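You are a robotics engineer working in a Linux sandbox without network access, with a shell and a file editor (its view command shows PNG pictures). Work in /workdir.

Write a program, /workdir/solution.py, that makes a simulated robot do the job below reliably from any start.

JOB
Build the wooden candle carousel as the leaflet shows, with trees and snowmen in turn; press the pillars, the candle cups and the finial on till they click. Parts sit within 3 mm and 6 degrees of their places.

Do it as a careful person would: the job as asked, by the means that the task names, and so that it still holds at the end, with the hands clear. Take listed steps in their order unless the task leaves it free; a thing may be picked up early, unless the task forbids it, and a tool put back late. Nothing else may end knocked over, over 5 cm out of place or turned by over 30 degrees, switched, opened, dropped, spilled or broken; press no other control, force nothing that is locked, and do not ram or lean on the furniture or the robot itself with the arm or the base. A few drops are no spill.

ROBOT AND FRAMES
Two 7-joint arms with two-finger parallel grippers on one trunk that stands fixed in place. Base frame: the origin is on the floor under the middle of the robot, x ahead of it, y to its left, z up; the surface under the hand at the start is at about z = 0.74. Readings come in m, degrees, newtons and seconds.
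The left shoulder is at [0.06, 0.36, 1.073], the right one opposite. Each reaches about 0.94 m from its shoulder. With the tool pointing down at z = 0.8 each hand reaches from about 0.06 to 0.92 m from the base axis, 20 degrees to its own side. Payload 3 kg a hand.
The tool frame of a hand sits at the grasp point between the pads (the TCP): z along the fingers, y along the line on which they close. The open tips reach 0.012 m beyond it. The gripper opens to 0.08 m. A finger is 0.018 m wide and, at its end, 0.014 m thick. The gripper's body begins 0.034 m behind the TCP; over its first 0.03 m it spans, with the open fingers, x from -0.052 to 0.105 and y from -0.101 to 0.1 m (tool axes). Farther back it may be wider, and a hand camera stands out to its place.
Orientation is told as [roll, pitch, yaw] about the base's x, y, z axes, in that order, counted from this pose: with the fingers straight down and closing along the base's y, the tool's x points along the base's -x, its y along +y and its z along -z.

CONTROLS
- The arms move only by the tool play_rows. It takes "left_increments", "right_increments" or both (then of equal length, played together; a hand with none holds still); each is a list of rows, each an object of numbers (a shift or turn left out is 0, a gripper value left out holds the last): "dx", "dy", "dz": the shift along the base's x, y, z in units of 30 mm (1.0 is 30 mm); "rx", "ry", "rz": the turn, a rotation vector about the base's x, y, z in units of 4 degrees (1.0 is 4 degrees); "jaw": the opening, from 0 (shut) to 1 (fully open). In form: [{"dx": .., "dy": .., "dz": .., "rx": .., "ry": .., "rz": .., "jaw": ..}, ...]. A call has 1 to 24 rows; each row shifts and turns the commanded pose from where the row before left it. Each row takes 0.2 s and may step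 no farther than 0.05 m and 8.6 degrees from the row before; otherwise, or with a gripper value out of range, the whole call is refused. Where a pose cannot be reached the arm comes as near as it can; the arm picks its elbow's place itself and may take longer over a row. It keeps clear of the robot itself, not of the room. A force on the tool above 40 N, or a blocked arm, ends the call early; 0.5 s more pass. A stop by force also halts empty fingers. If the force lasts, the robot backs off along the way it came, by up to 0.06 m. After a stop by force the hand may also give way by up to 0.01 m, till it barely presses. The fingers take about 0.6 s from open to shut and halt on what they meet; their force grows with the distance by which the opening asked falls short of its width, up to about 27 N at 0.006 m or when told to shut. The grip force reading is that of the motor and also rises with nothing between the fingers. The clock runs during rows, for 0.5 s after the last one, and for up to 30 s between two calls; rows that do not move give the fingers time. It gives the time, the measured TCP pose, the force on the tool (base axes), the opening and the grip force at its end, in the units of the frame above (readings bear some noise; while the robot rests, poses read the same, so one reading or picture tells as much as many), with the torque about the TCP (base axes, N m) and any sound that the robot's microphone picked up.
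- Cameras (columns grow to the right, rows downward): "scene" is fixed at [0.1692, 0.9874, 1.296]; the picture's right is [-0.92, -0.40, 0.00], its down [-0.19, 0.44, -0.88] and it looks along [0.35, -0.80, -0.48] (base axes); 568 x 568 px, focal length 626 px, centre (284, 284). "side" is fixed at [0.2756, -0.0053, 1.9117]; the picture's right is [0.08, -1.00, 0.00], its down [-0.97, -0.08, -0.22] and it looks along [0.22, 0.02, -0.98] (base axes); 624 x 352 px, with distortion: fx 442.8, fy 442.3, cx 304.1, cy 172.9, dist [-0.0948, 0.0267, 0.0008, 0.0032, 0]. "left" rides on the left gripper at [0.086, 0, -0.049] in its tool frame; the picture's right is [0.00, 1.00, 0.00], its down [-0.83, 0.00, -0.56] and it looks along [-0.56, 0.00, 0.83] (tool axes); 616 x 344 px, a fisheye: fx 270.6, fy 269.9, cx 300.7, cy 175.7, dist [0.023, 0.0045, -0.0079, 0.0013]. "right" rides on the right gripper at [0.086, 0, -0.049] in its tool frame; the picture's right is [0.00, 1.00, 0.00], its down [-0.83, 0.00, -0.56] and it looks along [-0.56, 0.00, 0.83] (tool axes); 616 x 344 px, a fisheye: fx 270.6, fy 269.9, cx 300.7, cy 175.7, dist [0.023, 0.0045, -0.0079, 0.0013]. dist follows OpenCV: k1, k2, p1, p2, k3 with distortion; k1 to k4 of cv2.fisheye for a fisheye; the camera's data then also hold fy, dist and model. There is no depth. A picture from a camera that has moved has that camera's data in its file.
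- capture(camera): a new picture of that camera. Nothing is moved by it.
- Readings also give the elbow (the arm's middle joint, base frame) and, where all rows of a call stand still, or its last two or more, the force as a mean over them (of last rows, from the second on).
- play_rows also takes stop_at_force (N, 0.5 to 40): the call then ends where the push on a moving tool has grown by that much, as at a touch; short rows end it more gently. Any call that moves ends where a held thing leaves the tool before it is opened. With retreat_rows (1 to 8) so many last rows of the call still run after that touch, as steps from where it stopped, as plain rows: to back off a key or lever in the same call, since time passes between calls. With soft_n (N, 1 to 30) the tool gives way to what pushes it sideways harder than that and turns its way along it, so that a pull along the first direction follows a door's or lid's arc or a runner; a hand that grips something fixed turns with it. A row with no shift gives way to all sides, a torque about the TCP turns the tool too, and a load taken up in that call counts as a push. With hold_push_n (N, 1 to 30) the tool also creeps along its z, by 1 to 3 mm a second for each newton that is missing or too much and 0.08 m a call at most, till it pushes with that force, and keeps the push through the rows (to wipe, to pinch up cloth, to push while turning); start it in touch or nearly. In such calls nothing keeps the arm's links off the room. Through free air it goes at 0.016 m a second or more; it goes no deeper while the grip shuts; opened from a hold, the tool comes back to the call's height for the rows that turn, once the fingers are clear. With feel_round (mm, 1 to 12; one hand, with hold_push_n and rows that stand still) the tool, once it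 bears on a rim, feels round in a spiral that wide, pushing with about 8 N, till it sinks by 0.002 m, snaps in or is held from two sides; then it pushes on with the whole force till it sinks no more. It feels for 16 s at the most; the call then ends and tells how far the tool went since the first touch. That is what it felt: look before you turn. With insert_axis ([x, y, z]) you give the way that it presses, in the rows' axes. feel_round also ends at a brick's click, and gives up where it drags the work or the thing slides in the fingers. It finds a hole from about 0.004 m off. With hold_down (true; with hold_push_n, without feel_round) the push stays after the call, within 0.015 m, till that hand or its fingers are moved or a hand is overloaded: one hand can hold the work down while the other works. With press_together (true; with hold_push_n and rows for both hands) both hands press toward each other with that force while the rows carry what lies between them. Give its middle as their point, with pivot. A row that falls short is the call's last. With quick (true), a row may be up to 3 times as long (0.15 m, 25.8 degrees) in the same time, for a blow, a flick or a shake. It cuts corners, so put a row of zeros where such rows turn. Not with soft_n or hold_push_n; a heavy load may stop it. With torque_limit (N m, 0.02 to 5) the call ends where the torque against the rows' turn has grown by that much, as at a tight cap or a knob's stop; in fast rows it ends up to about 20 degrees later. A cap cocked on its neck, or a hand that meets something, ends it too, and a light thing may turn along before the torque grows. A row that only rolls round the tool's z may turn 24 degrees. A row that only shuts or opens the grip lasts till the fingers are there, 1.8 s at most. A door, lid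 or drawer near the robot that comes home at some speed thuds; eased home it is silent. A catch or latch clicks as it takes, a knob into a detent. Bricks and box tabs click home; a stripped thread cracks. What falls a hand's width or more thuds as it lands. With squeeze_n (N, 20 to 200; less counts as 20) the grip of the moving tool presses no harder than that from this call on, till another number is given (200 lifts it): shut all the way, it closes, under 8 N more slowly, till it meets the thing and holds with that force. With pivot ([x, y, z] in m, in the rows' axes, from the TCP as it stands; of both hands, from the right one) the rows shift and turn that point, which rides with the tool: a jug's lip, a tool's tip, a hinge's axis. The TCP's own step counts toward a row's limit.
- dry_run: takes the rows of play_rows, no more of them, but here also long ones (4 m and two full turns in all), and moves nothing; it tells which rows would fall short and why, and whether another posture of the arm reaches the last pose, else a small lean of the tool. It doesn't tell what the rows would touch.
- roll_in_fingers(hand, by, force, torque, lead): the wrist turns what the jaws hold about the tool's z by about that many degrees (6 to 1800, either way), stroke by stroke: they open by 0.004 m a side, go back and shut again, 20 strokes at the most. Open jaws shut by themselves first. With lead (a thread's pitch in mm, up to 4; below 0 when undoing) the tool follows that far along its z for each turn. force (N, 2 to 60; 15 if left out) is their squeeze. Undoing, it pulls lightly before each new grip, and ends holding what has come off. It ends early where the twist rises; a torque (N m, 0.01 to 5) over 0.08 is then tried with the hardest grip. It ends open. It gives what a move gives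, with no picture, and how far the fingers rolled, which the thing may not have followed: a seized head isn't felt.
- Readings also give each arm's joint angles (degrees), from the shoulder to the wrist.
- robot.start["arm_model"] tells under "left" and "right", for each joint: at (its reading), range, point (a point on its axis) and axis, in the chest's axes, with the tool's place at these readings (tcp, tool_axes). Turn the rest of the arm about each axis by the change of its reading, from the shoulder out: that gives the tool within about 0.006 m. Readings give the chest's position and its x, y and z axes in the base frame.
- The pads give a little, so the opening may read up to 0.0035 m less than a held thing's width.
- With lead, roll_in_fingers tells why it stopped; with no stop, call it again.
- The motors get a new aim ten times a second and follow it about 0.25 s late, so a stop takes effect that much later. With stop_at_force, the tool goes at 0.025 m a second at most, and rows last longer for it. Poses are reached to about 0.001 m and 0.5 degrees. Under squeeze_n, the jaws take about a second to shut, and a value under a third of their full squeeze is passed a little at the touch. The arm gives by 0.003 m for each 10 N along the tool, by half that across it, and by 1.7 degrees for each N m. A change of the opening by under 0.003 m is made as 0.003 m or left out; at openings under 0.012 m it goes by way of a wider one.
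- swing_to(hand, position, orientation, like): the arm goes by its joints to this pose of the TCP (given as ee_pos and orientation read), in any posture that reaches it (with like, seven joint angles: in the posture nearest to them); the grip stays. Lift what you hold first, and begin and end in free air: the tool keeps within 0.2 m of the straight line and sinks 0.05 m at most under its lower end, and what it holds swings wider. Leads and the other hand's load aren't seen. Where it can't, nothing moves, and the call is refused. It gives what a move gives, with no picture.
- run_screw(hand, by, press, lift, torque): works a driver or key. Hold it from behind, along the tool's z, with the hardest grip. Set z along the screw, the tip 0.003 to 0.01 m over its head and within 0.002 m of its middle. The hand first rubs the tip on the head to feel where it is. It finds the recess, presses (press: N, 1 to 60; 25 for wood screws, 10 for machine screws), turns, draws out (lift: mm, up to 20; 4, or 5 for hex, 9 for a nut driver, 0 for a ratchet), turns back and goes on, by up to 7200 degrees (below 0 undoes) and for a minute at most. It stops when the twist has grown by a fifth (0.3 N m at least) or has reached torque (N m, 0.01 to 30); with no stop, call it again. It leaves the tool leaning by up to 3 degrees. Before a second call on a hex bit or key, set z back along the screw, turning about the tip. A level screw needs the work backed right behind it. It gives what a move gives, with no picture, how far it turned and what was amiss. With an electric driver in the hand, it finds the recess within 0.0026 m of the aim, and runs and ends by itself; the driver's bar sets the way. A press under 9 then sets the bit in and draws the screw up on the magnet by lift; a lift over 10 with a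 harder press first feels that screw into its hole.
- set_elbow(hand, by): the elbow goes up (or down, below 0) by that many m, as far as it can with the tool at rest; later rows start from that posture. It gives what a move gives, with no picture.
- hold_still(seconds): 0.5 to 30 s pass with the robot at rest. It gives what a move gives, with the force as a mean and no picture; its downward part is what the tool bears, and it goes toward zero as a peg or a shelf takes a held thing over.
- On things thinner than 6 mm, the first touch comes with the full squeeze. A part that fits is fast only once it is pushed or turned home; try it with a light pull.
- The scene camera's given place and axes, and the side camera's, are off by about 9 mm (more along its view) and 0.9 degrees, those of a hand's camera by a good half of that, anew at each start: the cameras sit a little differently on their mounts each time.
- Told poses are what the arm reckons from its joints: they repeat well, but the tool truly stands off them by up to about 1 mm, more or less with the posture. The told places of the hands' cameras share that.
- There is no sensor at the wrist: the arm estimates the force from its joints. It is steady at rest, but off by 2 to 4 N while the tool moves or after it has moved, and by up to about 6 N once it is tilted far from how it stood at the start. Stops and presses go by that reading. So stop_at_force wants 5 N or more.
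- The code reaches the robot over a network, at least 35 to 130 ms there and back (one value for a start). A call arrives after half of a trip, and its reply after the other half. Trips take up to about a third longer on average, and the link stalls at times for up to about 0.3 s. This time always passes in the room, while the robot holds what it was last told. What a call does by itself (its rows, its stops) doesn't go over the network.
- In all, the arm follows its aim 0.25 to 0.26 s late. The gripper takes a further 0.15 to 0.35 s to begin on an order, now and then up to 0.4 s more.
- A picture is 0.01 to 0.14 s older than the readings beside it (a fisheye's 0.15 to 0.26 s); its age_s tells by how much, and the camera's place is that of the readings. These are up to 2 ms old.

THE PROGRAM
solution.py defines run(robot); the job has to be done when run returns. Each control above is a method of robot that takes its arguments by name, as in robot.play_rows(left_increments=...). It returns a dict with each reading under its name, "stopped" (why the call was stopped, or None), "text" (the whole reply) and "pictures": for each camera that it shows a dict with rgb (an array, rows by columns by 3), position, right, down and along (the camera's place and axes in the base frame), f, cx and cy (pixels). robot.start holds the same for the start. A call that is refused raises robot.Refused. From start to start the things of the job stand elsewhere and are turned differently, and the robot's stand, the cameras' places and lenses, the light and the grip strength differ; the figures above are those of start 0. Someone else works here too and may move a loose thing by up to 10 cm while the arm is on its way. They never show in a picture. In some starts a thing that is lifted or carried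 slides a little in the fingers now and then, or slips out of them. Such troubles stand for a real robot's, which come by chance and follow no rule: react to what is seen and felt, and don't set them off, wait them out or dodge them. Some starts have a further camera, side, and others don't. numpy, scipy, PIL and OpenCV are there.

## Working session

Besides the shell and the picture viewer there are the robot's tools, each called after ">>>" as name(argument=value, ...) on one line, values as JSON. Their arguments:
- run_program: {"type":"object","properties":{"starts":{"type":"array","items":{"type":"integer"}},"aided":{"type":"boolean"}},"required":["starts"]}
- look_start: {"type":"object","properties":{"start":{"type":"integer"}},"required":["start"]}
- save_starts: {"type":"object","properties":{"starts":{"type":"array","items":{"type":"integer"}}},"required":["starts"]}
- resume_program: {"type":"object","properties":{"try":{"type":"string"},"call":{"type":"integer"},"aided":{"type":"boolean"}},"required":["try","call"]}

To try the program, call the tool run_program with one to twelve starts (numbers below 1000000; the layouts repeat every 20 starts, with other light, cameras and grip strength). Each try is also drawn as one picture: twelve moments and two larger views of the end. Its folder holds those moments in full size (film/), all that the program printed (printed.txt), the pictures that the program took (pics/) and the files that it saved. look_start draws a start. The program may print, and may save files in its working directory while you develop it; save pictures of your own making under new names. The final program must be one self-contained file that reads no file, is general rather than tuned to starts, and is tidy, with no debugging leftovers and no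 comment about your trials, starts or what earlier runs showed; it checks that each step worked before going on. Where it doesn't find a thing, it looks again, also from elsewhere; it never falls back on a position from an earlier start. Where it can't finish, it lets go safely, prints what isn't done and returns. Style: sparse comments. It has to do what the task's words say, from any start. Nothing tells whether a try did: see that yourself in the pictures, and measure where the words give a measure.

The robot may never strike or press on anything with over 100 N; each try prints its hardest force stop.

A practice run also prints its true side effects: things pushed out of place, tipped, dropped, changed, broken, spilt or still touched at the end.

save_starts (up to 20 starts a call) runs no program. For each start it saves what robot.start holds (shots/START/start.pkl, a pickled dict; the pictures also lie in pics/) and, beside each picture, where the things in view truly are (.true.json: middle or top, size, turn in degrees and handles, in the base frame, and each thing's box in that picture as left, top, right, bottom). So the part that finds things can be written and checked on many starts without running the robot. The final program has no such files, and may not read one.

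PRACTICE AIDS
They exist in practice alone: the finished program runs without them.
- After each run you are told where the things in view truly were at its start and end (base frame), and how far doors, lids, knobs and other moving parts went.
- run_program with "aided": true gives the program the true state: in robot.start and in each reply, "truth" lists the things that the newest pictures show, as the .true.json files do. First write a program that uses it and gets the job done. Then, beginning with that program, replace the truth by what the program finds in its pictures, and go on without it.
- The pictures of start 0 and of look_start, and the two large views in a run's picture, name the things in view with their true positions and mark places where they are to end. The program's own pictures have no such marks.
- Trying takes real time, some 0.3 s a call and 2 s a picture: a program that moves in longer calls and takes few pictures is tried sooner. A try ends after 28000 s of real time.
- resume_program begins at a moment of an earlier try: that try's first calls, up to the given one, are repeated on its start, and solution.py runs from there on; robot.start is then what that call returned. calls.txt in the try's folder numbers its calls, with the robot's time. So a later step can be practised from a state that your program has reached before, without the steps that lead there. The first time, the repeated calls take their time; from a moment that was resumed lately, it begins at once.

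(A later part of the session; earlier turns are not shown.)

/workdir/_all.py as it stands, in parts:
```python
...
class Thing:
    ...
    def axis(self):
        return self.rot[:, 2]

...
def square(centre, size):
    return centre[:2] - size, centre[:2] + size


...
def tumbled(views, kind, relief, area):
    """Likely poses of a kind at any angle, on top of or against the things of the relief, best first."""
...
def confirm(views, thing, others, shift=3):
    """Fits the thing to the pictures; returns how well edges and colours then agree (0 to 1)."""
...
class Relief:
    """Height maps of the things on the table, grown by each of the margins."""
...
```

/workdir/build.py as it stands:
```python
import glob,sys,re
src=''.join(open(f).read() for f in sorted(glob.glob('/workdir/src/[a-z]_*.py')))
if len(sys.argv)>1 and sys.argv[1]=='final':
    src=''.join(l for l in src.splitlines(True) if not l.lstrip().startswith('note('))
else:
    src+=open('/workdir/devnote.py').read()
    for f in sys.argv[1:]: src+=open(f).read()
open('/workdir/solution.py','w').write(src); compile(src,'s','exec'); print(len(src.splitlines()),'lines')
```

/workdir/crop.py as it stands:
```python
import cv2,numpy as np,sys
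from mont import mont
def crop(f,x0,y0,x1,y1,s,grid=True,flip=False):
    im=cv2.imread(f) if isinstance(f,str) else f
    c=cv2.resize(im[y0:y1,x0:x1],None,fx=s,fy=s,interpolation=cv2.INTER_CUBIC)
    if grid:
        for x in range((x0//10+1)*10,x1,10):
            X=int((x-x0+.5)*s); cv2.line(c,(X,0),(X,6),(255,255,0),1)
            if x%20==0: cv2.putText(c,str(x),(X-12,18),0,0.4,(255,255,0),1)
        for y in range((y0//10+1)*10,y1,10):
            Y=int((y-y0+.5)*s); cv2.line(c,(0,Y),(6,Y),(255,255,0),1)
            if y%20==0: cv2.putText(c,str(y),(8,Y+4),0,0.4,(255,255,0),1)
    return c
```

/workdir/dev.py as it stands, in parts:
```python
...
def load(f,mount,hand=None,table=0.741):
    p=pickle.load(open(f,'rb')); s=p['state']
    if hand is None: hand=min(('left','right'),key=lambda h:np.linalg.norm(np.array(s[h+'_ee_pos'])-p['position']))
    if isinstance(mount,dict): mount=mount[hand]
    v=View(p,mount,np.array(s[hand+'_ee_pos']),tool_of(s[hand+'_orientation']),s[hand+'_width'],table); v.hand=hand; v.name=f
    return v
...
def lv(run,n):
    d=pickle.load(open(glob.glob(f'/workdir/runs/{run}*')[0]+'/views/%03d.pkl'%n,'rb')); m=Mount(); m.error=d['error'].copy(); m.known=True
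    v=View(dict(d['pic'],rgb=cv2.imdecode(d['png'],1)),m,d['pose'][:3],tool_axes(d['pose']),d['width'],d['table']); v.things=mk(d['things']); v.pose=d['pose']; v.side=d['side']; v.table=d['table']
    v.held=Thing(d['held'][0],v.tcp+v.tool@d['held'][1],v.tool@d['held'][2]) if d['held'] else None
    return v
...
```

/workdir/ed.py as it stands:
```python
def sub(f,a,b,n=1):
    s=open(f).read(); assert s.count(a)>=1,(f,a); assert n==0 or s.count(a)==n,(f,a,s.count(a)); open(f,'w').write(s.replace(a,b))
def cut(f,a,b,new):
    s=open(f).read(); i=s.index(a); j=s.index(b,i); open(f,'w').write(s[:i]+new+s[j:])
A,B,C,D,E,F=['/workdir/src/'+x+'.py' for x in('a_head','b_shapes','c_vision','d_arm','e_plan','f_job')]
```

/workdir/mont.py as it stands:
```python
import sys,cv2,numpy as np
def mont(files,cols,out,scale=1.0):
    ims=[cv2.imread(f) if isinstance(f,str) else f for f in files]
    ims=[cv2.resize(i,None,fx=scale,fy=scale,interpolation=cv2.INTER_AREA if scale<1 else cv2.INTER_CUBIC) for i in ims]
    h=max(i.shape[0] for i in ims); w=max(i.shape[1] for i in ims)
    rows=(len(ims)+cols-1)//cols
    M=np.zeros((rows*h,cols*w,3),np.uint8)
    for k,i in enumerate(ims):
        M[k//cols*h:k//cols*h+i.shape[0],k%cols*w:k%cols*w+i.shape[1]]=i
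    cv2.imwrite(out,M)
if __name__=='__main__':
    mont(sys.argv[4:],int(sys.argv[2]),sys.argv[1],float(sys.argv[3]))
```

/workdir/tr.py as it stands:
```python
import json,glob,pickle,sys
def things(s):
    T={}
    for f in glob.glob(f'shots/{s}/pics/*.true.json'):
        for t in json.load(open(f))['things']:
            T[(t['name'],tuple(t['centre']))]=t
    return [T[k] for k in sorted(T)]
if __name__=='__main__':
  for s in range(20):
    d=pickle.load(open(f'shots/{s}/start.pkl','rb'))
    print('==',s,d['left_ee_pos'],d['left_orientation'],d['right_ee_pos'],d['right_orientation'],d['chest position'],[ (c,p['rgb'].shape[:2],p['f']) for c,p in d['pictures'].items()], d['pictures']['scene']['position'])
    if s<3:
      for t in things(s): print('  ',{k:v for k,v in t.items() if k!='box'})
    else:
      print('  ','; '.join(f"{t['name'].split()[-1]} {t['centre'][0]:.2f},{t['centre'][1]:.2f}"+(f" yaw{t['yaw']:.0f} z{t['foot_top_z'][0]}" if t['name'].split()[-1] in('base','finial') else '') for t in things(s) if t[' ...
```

```bash
cd /workdir && python3 build.py final >/dev/null; cat src/c_vision.py
```

```text
# ---------------------------------------------------------------- seeing

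# Mean and spread of each colour as log(r/g), log(g/b), log(g), relative to the table's.
COLOURS = [
    (TABLE, (0, 0, -0.02), (0.018, 0.018, 0.1)),
    (TABLE, (0.02, 0.015, -0.3), (0.03, 0.03, 0.2)),
    (WOOD, (0.33, 0.46, -0.45), (0.05, 0.05, 0.25)),
    (WOOD, (0.25, 0.38, -0.02), (0.035, 0.04, 0.15)),
    (WOOD, (0.15, 0.28, 0.24), (0.05, 0.045, 0.12)),
    (WALNUT, (0.35, 0.26, -0.46), (0.04, 0.04, 0.18)),
    (WALNUT, (0.45, 0.33, -1.1), (0.07, 0.06, 0.3)),
    (BRASS, (0.38, 1.17, -0.75), (0.07, 0.2, 0.3)),
    (BRASS, (0.28, 0.82, -0.3), (0.05, 0.1, 0.25)),
    (BRASS, (0.1, 0.6, 0.3), (0.08, 0.15, 0.25)),
    (RED, (1.15, 0.13, -1.3), (0.12, 0.06, 0.3)),
    (RED, (0.85, 0.08, -0.75), (0.14, 0.05, 0.25)),
    (GREEN, (-0.38, 0.34, -0.6), (0.09, 0.06, 0.28)),
    (WHITE, (0.08, 0.07, 0.05), (0.03, 0.022, 0.2)),
    (WHITE, (0.05, 0.05, 0.3), (0.03, 0.025, 0.1)),
    (BLACK, (0.05, 0.0, -0.85), (0.03, 0.03, 0.28)),
]
FINGER = MM * np.array([(x, y, z) for x in (-10, 10)
                        for y, z in ((0, 12), (14, 12), (0, -7), (20, -8), (16, -36), (36, -36))])


def sample(image, uv, border=0.0):
    flat = uv.reshape(-1, 2).astype(np.float32)
    padded = np.pad(flat, ((0, -len(flat) % 1024 or 1024), (0, 0))).reshape(-1, 1024, 2)
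    values = cv2.remap(image, padded, None, cv2.INTER_LINEAR, borderValue=border)
    return values.reshape(-1, *image.shape[2:])[:len(flat)].reshape(*uv.shape[:-1], *image.shape[2:])


class Mount:
    """How a hand camera sits off its told place: a shift and a turn in its own axes."""

    def __init__(self):
        self.error = np.zeros(6)
        self.known = False


class View:
    def __init__(self, picture, mount, tcp, tool, width, table):
        self.rgb, self.mount = picture['rgb'], mount
        self.told = np.array(picture['position'], float)
        u, _, vt = np.linalg.svd(np.array([picture['right'], picture['down'], picture['along']], float))
        self.told_axes = u @ vt
        self.focal = np.array([picture['f'], picture['fy']])
        self.centre = np.array([picture['cx'], picture['cy']])
        self.dist = picture['dist']
        self.tcp, self.tool, self.width = tcp, tool, width
        self.arm_error = np.zeros(3)
        self.place()
        self.mask_fingers()
        self._classify(table)

    def place(self):
        self.eye = self.told + self.mount.error[:3] @ self.told_axes + self.arm_error
        self.axes = turn(self.mount.error[3:]) @ self.told_axes

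    def project(self, points):
        c = (points - self.eye) @ self.axes.T
        r = np.hypot(c[..., 0], c[..., 1]) + 1e-12
        angle = np.minimum(np.arctan2(r, c[..., 2]), 1.45)
        t, k = angle * angle, self.dist
        scale = angle * (1 + t * (k[0] + t * (k[1] + t * (k[2] + t * k[3])))) / r
        return self.centre + self.focal * c[..., :2] * scale[..., None]

    def mask_fingers(self):
        rows, columns = self.rgb.shape[:2]
        mask = np.zeros((rows, columns), np.uint8)
        for side in (1, -1):
            corners = self.tcp + ((FINGER + (0, self.width / 2, 0)) * (1, side, 1)) @ self.tool.T
            cv2.fillConvexPoly(mask, cv2.convexHull(self.project(corners).round().astype(np.int32)), 1)
        margin = 5 if self.mount.known else 41
        v, u = np.indices(mask.shape)
        self.clear = ((cv2.dilate(mask, np.ones((margin, margin), np.uint8)) == 0) & (v > 2) & (v < rows - 3)
                      & (np.hypot(u - self.centre[0], v - self.centre[1]) < 295)).astype(np.float32)

    def _classify(self, table):
        smooth = cv2.GaussianBlur(self.rgb.astype(np.float32), (0, 0), 0.6)
        log = np.log(smooth + 6)
        tone = np.dstack([log[..., 0] - log[..., 1], log[..., 1] - log[..., 2], log[..., 1]])
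        uv = self.project(grid(0.008) + UP * table)
        spots = sample(tone, uv[sample(self.clear, uv) > 0.99])
        spots = spots[(spots[:, 2] > 3.6) & (np.abs(spots[:, :2]) < 0.3).all(1)]
        warmth = spots[:, 0] + spots[:, 1]
        reference = np.median(spots[warmth < np.percentile(warmth, 10) + 0.07], axis=0)
        tone -= reference
        odds = np.zeros((8, *tone.shape[:2]), np.float32)
        for colour, mean, spread in COLOURS:
            far = (((tone - np.float32(mean)) / np.float32(spread)) ** 2).sum(2)
            odds[colour] += (1 + far / 6) ** -4.5 / np.prod(spread)
        odds[WHITE] += 1e6 * (smooth.min(2) > 246) * (reference[2] < 5.52)
        self.colours = odds / (odds.sum(0) + 0.1)
        r, g, b = np.moveaxis(smooth, 2, 0) * np.float32(150 / np.exp(reference[2]))
        self.contrast = np.dstack([(r + g + b) / 3, r - g, (r + g) / 2 - b])

    def edges(self, uv, out, colour, reach):
        """How far the likeliest edge lies from uv along out (px), and its weight."""
        t = np.arange(-reach - 2.5, reach + 0.51, 0.25)
        line = uv[:, None] + out[:, None] * t[:, None]
        along = (out[:, ::-1] * (1, -1))[:, None]
        tone = sum(sample(self.contrast, line[:, 8:] + along * k) for k in (-0.7, 0, 0.7)) / 3
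        step = np.linalg.norm(tone[:, 4:] - tone[:, :-4], axis=2)
        inside = np.full(step.shape, 0.4, np.float32)
        for c in np.unique(colour[colour >= 0]):
            inside[colour == c] = sample(self.colours[c], line[colour == c, 2:-10])
        t = t[10:-2]
        peak = np.zeros(step.shape, bool)
        peak[:, 1:-1] = (step[:, 1:-1] >= step[:, 2:]) & (step[:, 1:-1] >= step[:, :-2])
        merit = np.sqrt(step) * peak * (0.5 + inside) * np.exp(-0.5 * (t / reach) ** 2)
        i, k = np.clip(merit.argmax(1), 1, len(t) - 2), np.arange(len(uv))
        a, b, c = step[k, i - 1], step[k, i], step[k, i + 1]
        offset = t[i] + 0.25 * np.clip(0.5 * (a - c) / np.minimum(a - 2 * b + c, -1e-6), -1, 1)
        return offset, np.clip((b - 2) / 12, 0, 1) * (merit.max(1) > 0)


def grid(step, low=(0.2, -0.62), high=(1.0, 0.8)):
    x, y = np.meshgrid(np.arange(low[0], high[0], step), np.arange(low[1], high[1], step), indexing='ij')
    return np.stack([x, y, 0 * x], -1)


def square(centre, size):
    return centre[:2] - size, centre[:2] + size


def votes(views, points, colour):
    """The share of that colour at the points, over the views that show them."""
    total, seen = np.zeros(points.shape[:-1]), np.zeros(points.shape[:-1])
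    for view in views:
        uv = view.project(points)
        weight = sample(view.clear, uv) / (((points - view.eye) ** 2).sum(-1) + 0.01)
        total += weight * sample(view.colours[colour], uv)
        seen += weight
    return total / (seen + 0.5)


def likeness(views, shape, places, rot):
    return sum(weight * votes(views, places[..., None, :] + points @ rot.T, colour).mean(-1)
               for colour, weight, points in shape.marks)


def visible_edges(view, things, others):
    rows = []
    for thing in things:
        eye = thing.local(view.eye)
        step = max(np.linalg.norm(thing.middle - view.eye), 0.09) * 2.5 / view.focal[0]
        local = np.vstack([p.outline(eye, step * (2 if getattr(p, 'radius', 0) > 0.05 else 1))
                           for p in thing.shape.pieces])
        rows.append(np.c_[thing.world(local[:, :3]), local[:, 3:6] @ thing.rot.T, local[:, 6:9] @ thing.rot.T,
                          local[:, 9]])
    rows = np.vstack(rows)
    rows = rows[sample(view.clear, view.project(rows[:, :3])) > 0.99]
    for thing in [*things, *others]:
        rows = rows[~thing.hides(rows[:, :3], view.eye)]
    return rows


def refine(views, things, spread, reaches=(4, 2.5, 1.5, 1.5), others=(), pivot=None, axes=EYE, mount=None):
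    """Moves the things as one body till their edges lie on the pictures'; returns the share that does.

    spread: how far they may shift (mm) and turn (degrees) along axes.
    With mount, that is fitted too, and so is the arm's own small error in each view.
    """
    pivot = things[0].pos.copy() if pivot is None else np.array(pivot)
    spread, done = np.r_[np.array(spread[:3]) * MM, np.radians(spread[3:])], np.zeros(6)
    if mount is not None:
        leeway = np.r_[[6 * MM] * 3, [0.01] * 3, [0.6 * MM] * 3 * len(views)]
        errors = np.hstack([mount.error] + [view.arm_error for view in views])
        spread, done = np.r_[spread, leeway], np.r_[done, errors / leeway]
    share = 0.0
    for reach in reaches:
        blocks = []
        for view, own in zip(views, np.eye(len(views))):
            rows = visible_edges(view, things, others)
            if len(rows) < 3:
                continue
            points = rows[:, :3]
            uv = view.project(points)
            slope = np.stack([view.project(points + 1e-5 * e) - uv for e in EYE], -1) / 1e-5
            out = unit(np.einsum('nij,nj->ni', slope, rows[:, 3:6]))[:, ::-1] * (1, -1)
            gain = np.einsum('ni,nij->nj', out, slope)
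            sign = np.where((gain * rows[:, 6:9]).sum(1) < 0, -1, 1)[:, None]
            out, gain = out * sign, gain * sign
            offset, weight = view.edges(uv, out, rows[:, 9].astype(int), reach)
            block = [offset, weight, rows[:, 9] >= 0, gain @ axes, np.cross(points - pivot, gain) @ axes]
            if mount is not None:
                block += [-gain @ view.told_axes.T, np.cross(points - view.eye, gain) @ view.axes.T,
                          np.kron(own, -gain)]
            blocks.append(np.column_stack(block))
        if sum(map(len, blocks)) < 12:
            return 0.0
        data = np.vstack(blocks)
        offset, weight, rim, slope = data[:, 0], data[:, 1], data[:, 2] > 0, data[:, 3:] * spread
        weight = weight * np.where(rim, 1, 0.5)
        change = np.zeros(len(spread))
        for scale in np.geomspace(reach, max(reach / 4, 0.4), 10):
            w = weight / (1 + ((slope @ change - offset) / scale) ** 2) / 0.8 ** 2
            normal = slope.T @ (slope * w[:, None]) + np.eye(len(spread))
            change = np.linalg.solve(normal, slope.T @ (w * offset) - done)
        share = float(np.mean(((np.abs(slope @ change - offset) < 0.9) & (weight > 0.15))[rim])) if rim.any() else 0.0
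        done += change
        change *= spread
        for thing in things:
            thing.move(axes @ change[:3], turn(axes @ change[3:6]), pivot)
        pivot += axes @ change[:3]
        if mount is not None:
            mount.error += change[6:12]
            for view, error in zip(views, change[12:].reshape(-1, 3)):
                view.arm_error += error
                view.place()
    return share


def overlaps(thing, others):
    mine = thing.posts()
    for other in others:
        theirs = other.posts()
        gaps = np.linalg.norm(mine[:, None, :2] - theirs[:, :2], axis=2) - mine[:, None, 2] - theirs[:, 2]
        if gaps.min() < -6 * MM and thing.pos[2] < theirs[gaps.min(0) < -6 * MM, 3].max() - 14 * MM:
            return True
    return False


def clashes(a, b):
    """Whether two poses of a kind can only be one and the same thing."""
    cores = [t.world(stem(0.2, 0.8, 9) * t.shape.height) for t in (a, b)]
    return np.linalg.norm(cores[0][:, None] - cores[1], axis=2).min() < 1.2 * a.shape.radius


def best_yaw(views, thing):
    """Turns a disc with pegs to where its pegs show."""
    pegs = np.array([p.at + UP * z * MM for p in thing.shape.pieces if p.at[:2].any() for z in (4, 7)])
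    scores = []
    for yaw in range(0, 90, 2):
        points = thing.pos + pegs @ spin(yaw).T
        score = 0.0
        for view in views:
            side = unit(np.cross(points - view.eye, UP)) * 6 * MM
            uv = view.project(np.array([points, points + side, points - side]))
            tone = sample(view.contrast, uv)
            both = np.sqrt(np.maximum(((tone[0] - tone[1]) * (tone[0] - tone[2])).sum(1), 0))
            score += (np.minimum(both, 30) * sample(view.clear, uv).min(0)).sum()
        scores.append(score)
    thing.rot = spin(2 * np.argmax(scores))


def candidates(views, kind, relief, rests, area):
    """Likely poses of a kind on the free part of the table, best first."""
    shape = SHAPES[kind]
    cell = 8 * MM if shape.radius > 0.04 else 4 * MM
    places = grid(cell, *area).reshape(-1, 3)
    places = places[relief.heights(places, 2) == 0]
    colour, _, points = shape.marks[0]
    key = points.mean(0)
    found = []
    for tip, lift in rests:
        tipped = turn([0, np.radians(tip), 0])
        period = 360 if 0 < tip < 180 else shape.period * (kind not in ('base', 'turntable'))
        yaws = range(-24, 25, 3) if kind == 'leaflet' else np.arange(0, period or 1, 15 if tip else 6)
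        spots = places + UP * (relief.table + lift * MM + (tipped @ key)[2])
        strength = votes(views, spots, colour)
        if kind == 'leaflet':
            strength *= votes(views, spots - (0.025, 0, 0.01), TABLE)
        order = np.argsort(-strength)[:min(int((strength > 0.25).sum()), 2500)]
        for yaw in yaws if len(order) else ():
            rot = spin(yaw) @ tipped
            feet = spots[order] - rot @ key
            scores = likeness(views, shape, feet, rot)
            found += [(scores[i], feet[i], rot) for i in np.argsort(-scores)[:300] if scores[i] > 0.2]
    return distinct(kind, found)


def tumbled(views, kind, relief, area):
    """Likely poses of a kind at any angle, on top of or against the things of the relief, best first."""
    shape = SHAPES[kind]
    cell = 6 * MM if shape.radius > 0.04 else 4 * MM
    space = grid(cell, *area)[:, :, None] + UP * (relief.table + cell * np.arange(42))[:, None]
    free = space[..., 2] > relief.heights(space, 2)
    volumes = {c: np.pad(votes(views, space, c) * free, 1) for c in {mark[0] for mark in shape.marks}}
    colour, _, points = shape.marks[0]
    strength = volumes[colour][1:-1, 1:-1, 1:-1]
    if shape.radius > 0.04:
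        strength = uniform_filter(strength, 5) * free
    spots = space.reshape(-1, 3)[np.argsort(-strength.ravel())[:2500]]
    found = []
    for axis, twist in itertools.product(unit(globe((0, 0, 0), 1, 260)), range(0, shape.period or 1, 15)):
        rot = spin(bearing(axis)) @ turn([0, np.arccos(axis[2]), 0]) @ spin(twist)
        feet, scores = spots - rot @ points.mean(0), 0
        for c, weight, marks in shape.marks:
            cells = np.round((feet[:, None] + marks @ rot.T - space[0, 0, 0]) / cell + 1).astype(int)
            scores += weight * volumes[c].ravel()[np.ravel_multi_index(cells.T, volumes[c].shape, 'clip')].mean(0)
        found += [(scores[i], feet[i], rot) for i in np.argsort(-scores)[:12] if scores[i] > 0.15]
    return distinct(kind, found)


def distinct(kind, found):
    """The best few of (score, foot, turn) that differ from each other, as things."""
    shape, kept = SHAPES[kind], []
    front = 0 if kind == 'rack' else 2
    for _, foot, rot in sorted(found, key=lambda f: -f[0]):
        thing = Thing(kind, foot, rot)
        if all(apart(thing.middle, k.middle) > min(1.3 * shape.radius, 0.04) or rot[:, front] @ k.rot[:, front] < 0.7
               for k in kept):
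            kept.append(thing)
            if len(kept) >= 6 + 2 * shape.count:
                break
    return kept


def likely_turns(views, disc, load):
    """How far a disc may have turned, going by its pegs and by the colours of its load."""
    if disc.kind == 'fan':
        return [0, -15, 15]
    bare = disc.copy()
    best_yaw(views, bare)
    angles = np.arange(-42, 43, 3) if disc.kind == 'base' else np.arange(0, 360, 8)
    scores = [sum(likeness(views, t.shape, disc.pos + (t.pos - disc.pos) @ spin(a).T[None], EYE)[0] for t in load)
              for a in angles]
    return [0, wrap(bare.yaw - disc.yaw, 90)] + list(angles[np.argsort(scores)[-3:]]) * bool(load)


def find_turn(views, things, angles, others, riders=()):
    """Turns the things about the first one's axis to where they fit best, trying each of the angles."""
    old, fits = things[0].copy(), []
    for angle in angles:
        copies = [t.copy() for t in things]
        for copy in copies:
            copy.move(0, spin(angle), old.pos)
        share = refine(views, copies, (0.6, 0.6, 0.3, 0, 0, 4), (5, 3, 2, 1.5), [*others, *riders])
        fits.append((share - 0.03 * bool(angle), copies[0]))
    best = max(fits, key=lambda f: f[0])[1]
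    note('turn', wrap(best.yaw - old.yaw), [f[0] for f in fits], best)
    for thing in [*things, *riders]:
        thing.move(best.pos - old.pos, best.rot @ old.rot.T, old.pos)


def confirm(views, thing, others, shift=3):
    """Fits the thing to the pictures; returns how well edges and colours then agree (0 to 1)."""
    wide = thing.shape.radius > 0.04 or shift > 3 and not thing.upright
    reaches = (9, 6, 4, 2.5, 1.5, 1.5) if wide else (4, 2.5, 1.5, 1.5)
    if thing.kind in ('base', 'turntable') and thing.upright and shift > 3:
        refine(views, [thing], (shift, shift, 0.7, 0, 0, 0), reaches[:4], others)
        best_yaw(views, thing)
    slack = (0.7, 0, 0, 3 * bool(thing.shape.period)) if thing.upright else (shift / 3, shift, shift, 8)
    share = refine(views, [thing], (shift, shift, *slack), reaches, others, thing.middle)
    return share * agreement(views, thing, others)


def pinpoint(view, thing, others):
    """Like confirm, for a view so close that a few mm put the edges beyond one fit's reach."""
    fits = []
    for shift in [np.zeros(3)] + [heading(angle) * 3 * MM for angle in range(0, 360, 90)]:
        trial = Thing(thing.kind, thing.pos + shift, thing.rot)
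        fits.append((confirm([view], trial, others) - 0.05 * shift.any(), trial))
        if fits[0][0] > 0.8:
            break
    score, best = max(fits, key=lambda f: f[0])
    thing.pos, thing.rot = best.pos, best.rot
    return score


def agreement(views, thing, others):
    """The share of the thing's open marks that show their colour."""
    total = seen = 0.0
    for view in views:
        for colour, weight, points in thing.shape.marks:
            if weight > 0:
                points = thing.world(points)
                uv = view.project(points)
                shown = sample(view.clear, uv) / (((points - view.eye) ** 2).sum(-1) + 0.01)
                for other in others:
                    shown[other.hides(points, view.eye)] = 0
                total += weight * (shown * sample(view.colours[colour], uv)).mean()
                seen += weight * shown.mean()
    return total / (seen + 0.3)
```

```bash
cd /workdir && grep -n "def envelope" -A14 src/b_shapes.py; grep -n "class Shape" -A32 src/b_shapes.py; cat off.py | head -50; grep -n "examined" runs/023_start412/log.txt | cut -c1-60; grep -n "picture" runs/023_start412/log.txt | sed -n 48,82p | awk '{printf "%s:%s ", $1,$3}'
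```

```text
278:    def envelope(self):
279-        """Points all over it."""
280-        points = []
281-        for p in self.shape.pieces:
282-            if isinstance(p, Lathe):
283-                points += [p.at + ring(r, z, 6 + int(r / 0.002)) for r, z in p.profile]
284-            else:
285-                points.append(p.outline(UP, 0.004)[:, :3])
286-        return self.world(np.vstack(points))
287-
288-    def hides(self, points, eye):
289-        hidden = np.zeros(len(points), bool)
290-        rays, middle = unit(points - eye), self.middle - eye
291-        size = np.hypot(self.shape.radius, self.shape.height / 2) + 0.1 * (self.kind == 'leaflet')
292-        near = np.flatnonzero(middle @ middle - (rays @ middle) ** 2 < size ** 2)
134:class Shape:
135-    """pieces give the edges; marks are (colour, weight, points) by which the thing is spotted."""
136-
137-    def __init__(self, count, pieces, marks, radius, height, period=0):
138-        self.count, self.pieces, self.period = count, pieces, period
139-        self.marks = [(colour, weight, np.array(points, float) * MM) for colour, weight, points in marks]
140-        self.radius, self.height = radius * MM, height * MM
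141-
142-
143-BASE_TOP, DISC_TOP, SHOULDER = 21.3, 8, 115.1
144-CUP_RING, PILLAR_RING, FIGURE_RING = 88, 66, 32
145-RACK_SLOTS = np.array([(x, y, 7.3) for x in (-32, 32) for y in (-90, -30, 30, 90)]) * MM
146-
147-SHAPES = {
148-    'base': Shape(
149-        1, [Lathe(WALNUT, [(108, BASE_TOP - 10), (108, BASE_TOP - 4), (104, BASE_TOP)]),
150-            Lathe(BRASS, [(12, 0), (12, 3), (2.5, 3), (2.5, 20), (1.5, 21)], (0, 0, BASE_TOP))]
151-        + [peg(BRASS, 2.75, 9.5, p) for p in ring(CUP_RING, BASE_TOP, 4)]
152-        + [peg(WOOD, 2.75, 10, p) for p in ring(PILLAR_RING, BASE_TOP, 4, 45)],
153-        [(WALNUT, 0.7, ring(98, 21, 20)), (WALNUT, 0.3, ring(60, 21)), (WALNUT, -0.7, ring(120, 15, 20))],
154-        108, 43, period=90),
155-    'turntable': Shape(
156-        1, [Lathe(WOOD, [(47, 0), (47, DISC_TOP)]),
157-            Lathe(WOOD, [(8.75, DISC_TOP), (8.75, 21.5), (5, 27), (5, 147), (2.4, 147), (2.4, 189.5, BLACK),
158-                         (1.4, 190.5, BLACK)])]
159-        + [peg(WOOD, 2.8, 10, p) for p in ring(FIGURE_RING, DISC_TOP, 4)],
160-        [(WOOD, 0.7, ring(39, 8, 12)), (WOOD, 0.3, stem(20, 100)), (WOOD, -0.7, ring(57, 6, 12))],
161-        47, 191, period=90),
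162-    'tree': Shape(
163-        2, [Lathe(GREEN, [(10.1, 0, WOOD), (10.1, 14.8, WOOD), (12.4, 14.8), (8.8, 26.6), (11.4, 26.6), (6.4, 38.5),
164-                          (9.4, 38.5), (3.8, 50.7), (6.1, 50.7), (0.2, 62.4)])],
165-        [(GREEN, 1, stem(22, 50))], 12.4, 62.4),
166-    'snowman': Shape(
# offline measuring tools
import numpy as np, cv2, pickle, glob
from scipy.spatial.transform import Rotation as Rot
from scipy.optimize import least_squares
from scipy.ndimage import map_coordinates
from crop import crop
from mont import mont
class V:
    def __init__(s,p,corr=None):
        if isinstance(p,str): s.name=p; p=pickle.load(open(p,'rb'))
        s.p=p; s.rgb=p['rgb']; s.C0=np.array(p['position'],float)
        M=np.array([p['right'],p['down'],p['along']],float); u,_,vt=np.linalg.svd(M); s.M0=u@vt
        f=s.rgb.astype(np.float32)
        s.feat=np.dstack([f.mean(2),(f[...,0]-f[...,1])*1.0,((f[...,0]+f[...,1])/2-f[...,2])*1.0])
        s.feat=cv2.GaussianBlur(s.feat,(0,0),0.6)
        s.set(np.zeros(6) if corr is None else corr)
    def set(s,c):
        s.C=s.C0+c[:3]@s.M0; s.M=Rot.from_rotvec(c[3:6]).as_matrix()@s.M0
    def proj(s,X):
        p=s.p; c=(np.atleast_2d(X)-s.C)@s.M.T
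        r=np.hypot(c[:,0],c[:,1])+1e-12; th=np.arctan2(r,c[:,2]); k=p['dist']; t2=th*th
        q=th*(1+t2*(k[0]+t2*(k[1]+t2*(k[2]+t2*k[3]))))/r
        return np.c_[p['cx']+p['f']*c[:,0]*q,p['cy']+p['fy']*c[:,1]*q]
    def ray(s,uv):
        p=s.p; uv=np.atleast_2d(np.asarray(uv,float))
        x=(uv[:,0]-p['cx'])/p['f']; y=(uv[:,1]-p['cy'])/p['fy']
        rd=np.hypot(x,y)+1e-12; th=rd.copy(); k=p['dist']
        for _ in range(8):
            t2=th*th; th=rd/(1+t2*(k[0]+t2*(k[1]+t2*(k[2]+t2*k[3]))))
        return np.c_[x/rd*np.sin(th),y/rd*np.sin(th),np.cos(th)]@s.M
    def plane(s,uv,z):
        d=s.ray(uv); return s.C+d*((z-s.C[2])/d[:,2])[:,None]
    def rz(s,uv,axis):
        # radius and height of a silhouette pixel about a vertical axis
        d=s.ray(uv); a=np.asarray(axis)[:2]-s.C[:2]; t=(d[:,:2]@a)/(d[:,:2]**2).sum(1)
        P=s.C+d*t[:,None]; return np.c_[np.linalg.norm(P[:,:2]-np.asarray(axis)[:2],axis=1),P[:,2]]
    def edges(s,uv,n,L):
        t=np.arange(-L-0.5,L+0.51,0.25)
        q=uv[:,None]+n[:,None]*t[None,:,None]
        tn=np.c_[-n[:,1],n[:,0]][:,None]
        f=sum(cv2.remap(s.feat,(q+tn*k)[...,0].astype(np.float32),(q+tn*k)[...,1].astype(np.float32),cv2.INTER_CUBIC) for k in(-.7,0,.7))/3
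        g=np.linalg.norm(f[:,4:]-f[:,:-4],axis=2); t=t[2:-2]
        pk=np.zeros_like(g,bool); pk[:,1:-1]=(g[:,1:-1]>=g[:,2:])&(g[:,1:-1]>=g[:,:-2])
        sc=np.sqrt(g)*pk*np.exp(-.5*(t/(L*0.8))**2)
        i=np.clip(sc.argmax(1),1,len(t)-2); k=np.arange(len(uv))
        a,b,c=g[k,i-1],g[k,i],g[k,i+1]
        off=t[i]+0.25*np.clip(.5*(a-c)/np.minimum(a-2*b+c,-1e-6),-1,1)
        w=np.clip(b/15,0,1)*(sc.max(1)>0)
        return off,w
def tri(obs):
121:218.9 examined 4 <snowman 776.1 394.5 767.9 tip111.8 -83
132:243.9 examined 4 <finial 601.2 395.9 750.6 tip84.8 42.8>
149:272.1 examined 5 None [0.35 <snowman 401.7 101.1 886.8 t
168:304.4 examined 5 None [0.21 <snowman 779.4 80.2 877.8 ti
290:493.4 examined 5 <turntable 621.9 302.0 755.2 tip17.0 94
353:589.1 examined 5 <turntable 624.7 303.7 766.7 tip158.0 -
205:361.6:48 224:390.1:49 230:397.1:50 241:409.5:51 243:413.2:52 245:417.0:53 247:420.3:54 249:423.6:55 254:433.6:56 256:437.3:57 258:441.1:58 260:444.4:59 263:448.6:60 281:479.9:61 283:483.3:62 285:486.6:63 287:490.0:64 289:493.4:65 296:505.4:66 298:509.1:67 300:512.8:68 302:516.1:69 304:519.5:70 309:528.4:71 311:532.1:72 313:535.8:73 315:539.1:74 317:542.5:75 336:564.2:76 340:570.4:77 344:576.6:78 348:582.9:79 352:589.1:80 362:604.6:81 368:611.8:82 
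```

```bash
cd /workdir && sed -n 60,132p runs/023_start412/log.txt | grep -E "found|exam" | cut -c1-260; sed -n 264,356p runs/023_start412/log.txt | grep -E "found turntable|found finial|exam|TROUBLE|move" | cut -c1-300; cat sv.py | head -30; cat tb.py | head -40; python3 - <<'EOF'
import pickle,cv2,numpy as np
from mont import mont
ims=[]
for n in (61,62,63,64):
    v=pickle.load(open('runs/023_start412/views/%03d.pkl'%n,'rb')); im=cv2.imdecode(v['png'],1)[...,::-1]
    ims.append(np.ascontiguousarray(im[:,100:520]))
mont(ims,4,'v/a.jpg')
EOF
```

```text
162.7 found leaflet [0.77 <leaflet 776.2 202.2 741.5 tip0.0 0.7>]
162.7 found rack [0.45 <rack 616.9 -28.3 742.3 tip0.0 7.9>]
162.7 found turntable [0.79 <turntable 706.3 359.3 741.7 tip0.0 2.8>]
162.7 found fan [0.91 <fan 522.3 591.9 741.3 tip0.0 41.8>]
162.7 found frame [0.80 <frame 857.6 539.1 740.6 tip0.0 44.2>]
162.7 found pillar [0.70 <pillar 636.0 64.1 749.1 tip0.0 0.0> 0.68 <pillar 661.3 -113.6 749.0 tip0.0 0.0> 0.67 <pillar 653.1 -54.3 749.4 tip0.0 0.0> 0.63 <pillar 644.4 5.1 749.5 tip0.0 0.0>]
162.7 found cup [0.75 <cup 437.5 -49.9 742.5 tip0.0 0.0> 0.75 <cup 534.7 -279.2 741.9 tip0.0 0.0> 0.72 <cup 428.9 -123.5 742.2 tip0.0 0.0> 0.68 <cup 711.2 -265.4 741.5 tip0.0 0.0>]
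162.7 found candle [0.81 <candle 597.8 -122.7 748.1 tip0.0 0.0> 0.79 <candle 589.2 -63.3 748.6 tip0.0 0.0> 0.77 <candle 572.4 55.5 748.5 tip0.0 0.0> 0.74 <candle 581.5 -3.4 748.9 tip0.0 0.0>]
162.7 found tree [0.75 <tree 862.6 -151.6 742.1 tip0.0 0.0> 0.64 <tree 486.5 -3.6 742.1 tip0.0 0.0>]
162.7 found snowman [0.68 <snowman 700.0 206.9 742.0 tip0.0 0.0> 0.53 <snowman 776.1 394.5 767.9 tip111.8 -83.2>]
162.7 found finial [0.87 <finial 601.2 395.9 750.6 tip84.8 42.8>]
218.9 examined 4 <snowman 776.1 394.5 767.9 tip111.8 -83.2> [0.12 <snowman 785.9 394.4 789.6 tip37.1 20.4> 0.11 <snowman 846.5 402.2 870.6 tip122.1 -176.3> 0.11 <snowman 793.0 368.5 794.6 tip26.7 70.2>]
243.9 examined 4 <finial 601.2 395.9 750.6 tip84.8 42.8> [0.97 <finial 601.6 395.6 750.6 tip85.0 44.5> 0.96 <finial 601.6 395.5 750.6 tip84.9 44.5> 0.96 <finial 601.6 395.6 750.6 tip84.9 44.4>]
448.6 found turntable [0.70 <turntable 621.9 302.0 755.2 tip17.0 94.2>]
448.6 found finial [1.00 <finial 599.5 396.8 750.5 tip84.0 45.9>]
493.4 examined 5 <turntable 621.9 302.0 755.2 tip17.0 94.2> [0.80 <turntable 623.8 303.2 762.9 tip162.4 -152.1> 0.72 <turntable 621.7 302.1 755.2 tip17.0 94.4> 0.67 <turntable 621.7 302.0 755.1 tip17.1 51.2>]
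493.4 TROUBLE no way to move the turntable
542.5 found turntable [0.60 <turntable 624.7 303.7 766.7 tip158.0 -146.3>]
542.5 found finial [1.02 <finial 599.6 397.0 750.1 tip83.5 45.8>]
589.1 examined 5 <turntable 624.7 303.7 766.7 tip158.0 -146.3> [0.81 <turntable 622.1 302.4 754.9 tip16.7 94.4> 0.74 <turntable 624.2 303.5 762.7 tip162.8 -151.2> 0.48 <turntable 625.3 304.2 765.4 tip157.1 -152.1>]
"""sv.py run n n n ... : montage of logged views with the believed things drawn"""
from dev import *
run=sys.argv[1]; ims=[]; box=eval(os.environ.get('BOX','(150,30,460,344)')); sc=float(os.environ.get('S',1.3))
for n in sys.argv[2:]:
    raw=n.endswith('r'); v=lv(run,int(n.rstrip('r')))
    th=([v.held] if v.held else [])+v.things
    im=crop(v.rgb[...,::-1].copy(),*box,sc,grid=False) if raw or not th else draw(v,th,sc,box=box)
    cv2.putText(im,n,(5,15),0,.5,(0,0,255),2); ims.append(im)
mont(ims,int(os.environ.get('C',4)),'v/a.jpg')
"""only the lines with trouble"""
import sys,glob,re
from lg import brief
for f in sorted(glob.glob('/workdir/runs/'+sys.argv[1]+'*/log.txt')):
    print(f.split('/')[-2]); L=re.sub(r'( D\([^)]*\))\1+',r'\1+',brief(f,*map(float,sys.argv[2:]))).splitlines()
    for l in L:
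        if '!!' in l or 'GRIP' in l or l.startswith('   ex') or len(re.findall(r' P-?\d',l))>2 or re.search(r' c\d\d',l): print(re.sub(r' (P[-\d.]+)( P[-\d.]+){3,}( P[-\d.]+)',lambda m:' %s..x%d..%s'%(m[1],m[0].count('P'),m[3]),re.sub(r'SLID\S+ \[[^]]*\] \[[^]]*\]','SLID',l))[:230])
```

View /workdir/v/a.jpg

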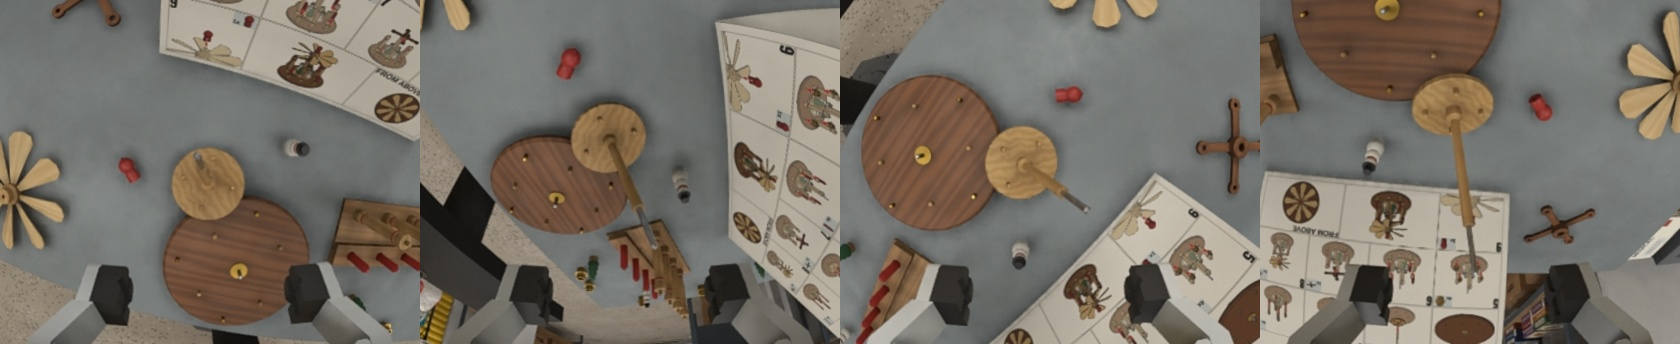

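```bash
cd /workdir && cat > e24.py <<'EOF'
from ed import *
sub(C, """        found += [(scores[i], feet[i], rot) for i in np.argsort(-scores)[:12] if scores[i] > 0.15]
""", """        scores *= feet[:, 2] + axis[2] * shape.height / 2 > relief.table - cell
        found += [(scores[i], feet[i], rot) for i in np.argsort(-scores)[:12] if scores[i] > 0.15]
""")
EOF
python3 e24.py && python3 build.py && cat dev.py | head -30 && cat > t33.py <<'EOF'
from dev import *
views=[lv('023_start412',n) for n in range(61,66)]
others=[t for t in views[0].things if t.kind!='turntable']
relief=Relief(others,0.7415)
for t in tumbled(views,'turntable',relief,square(np.array([.62,.30,.8]),.16))[:8]:
    print(round(confirm(views,t,others,5),2), (t.pos*1000).round(), round(t.tip))
EOF
python3 t33.py
```

```text
2052 lines
import glob,pickle,time,sys,os,json
_src=''.join(open(f).read() for f in sorted(glob.glob('/workdir/src/[a-z]_*.py')))
os.environ.setdefault('NOTE','print')
_new=_src+open('/workdir/devnote.py').read()
if not os.path.exists('/workdir/_all.py') or open('/workdir/_all.py').read()!=_new: open('/workdir/_all.py','w').write(_new)
from _all import *
from crop import crop
from mont import mont
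from tr import things as truth
np.set_printoptions(precision=4,suppress=True,linewidth=200)
def tool_of(o): return Rotation.from_euler('xyz',o,degrees=True).as_matrix()@np.diag([-1.,1,-1])
def load(f,mount,hand=None,table=0.741):
    p=pickle.load(open(f,'rb')); s=p['state']
    if hand is None: hand=min(('left','right'),key=lambda h:np.linalg.norm(np.array(s[h+'_ee_pos'])-p['position']))
    if isinstance(mount,dict): mount=mount[hand]
    v=View(p,mount,np.array(s[hand+'_ee_pos']),tool_of(s[hand+'_orientation']),s[hand+'_width'],table); v.hand=hand; v.name=f
    return v
def draw(v,things,s=3,others=(),pad=15,box=None,mask=False):
    rows=visible_edges(v,things,others); UV=v.project(rows[:,:3])
    if box is None:
        if not len(UV): return np.zeros((10,10,3),np.uint8)
        box=(*np.maximum(UV.min(0).astype(int)-pad,0),*np.minimum(UV.max(0).astype(int)+pad,(616,344)))
    x0,y0,x1,y1=box; im=v.rgb[...,::-1].copy()
    if mask: im[v.clear<.5]//=2
    c=crop(im,x0,y0,x1,y1,s,grid=False)
    for u,r in zip(UV,rows): cv2.circle(c,(int((u[0]-x0+.5)*s),int((u[1]-y0+.5)*s)),1 if s>1.5 else 0,(0,255,0) if r[9]>=0 else (255,255,0),-1)
    return c
PAL=np.array([(200,160,120),(60,170,230),(40,70,130),(0,255,255),(0,0,255),(0,170,0),(255,255,255),(200,0,200)],np.float32)
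def classes(v): return np.einsum('chw,ck->hwk',v.colours*(0.4+0.6*v.clear),PAL).astype(np.uint8)

0.72 [622. 302. 755.] 17
0.22 [622. 300. 754.] 29
0.26 [622. 303. 758.] 11
0.25 [625. 302. 747.] 24
0.17 [632. 315. 756.] 54
0.21 [619. 301. 760.] 52
0.18 [617. 305. 755.] 44
0.2 [629. 326. 778.] 115
```

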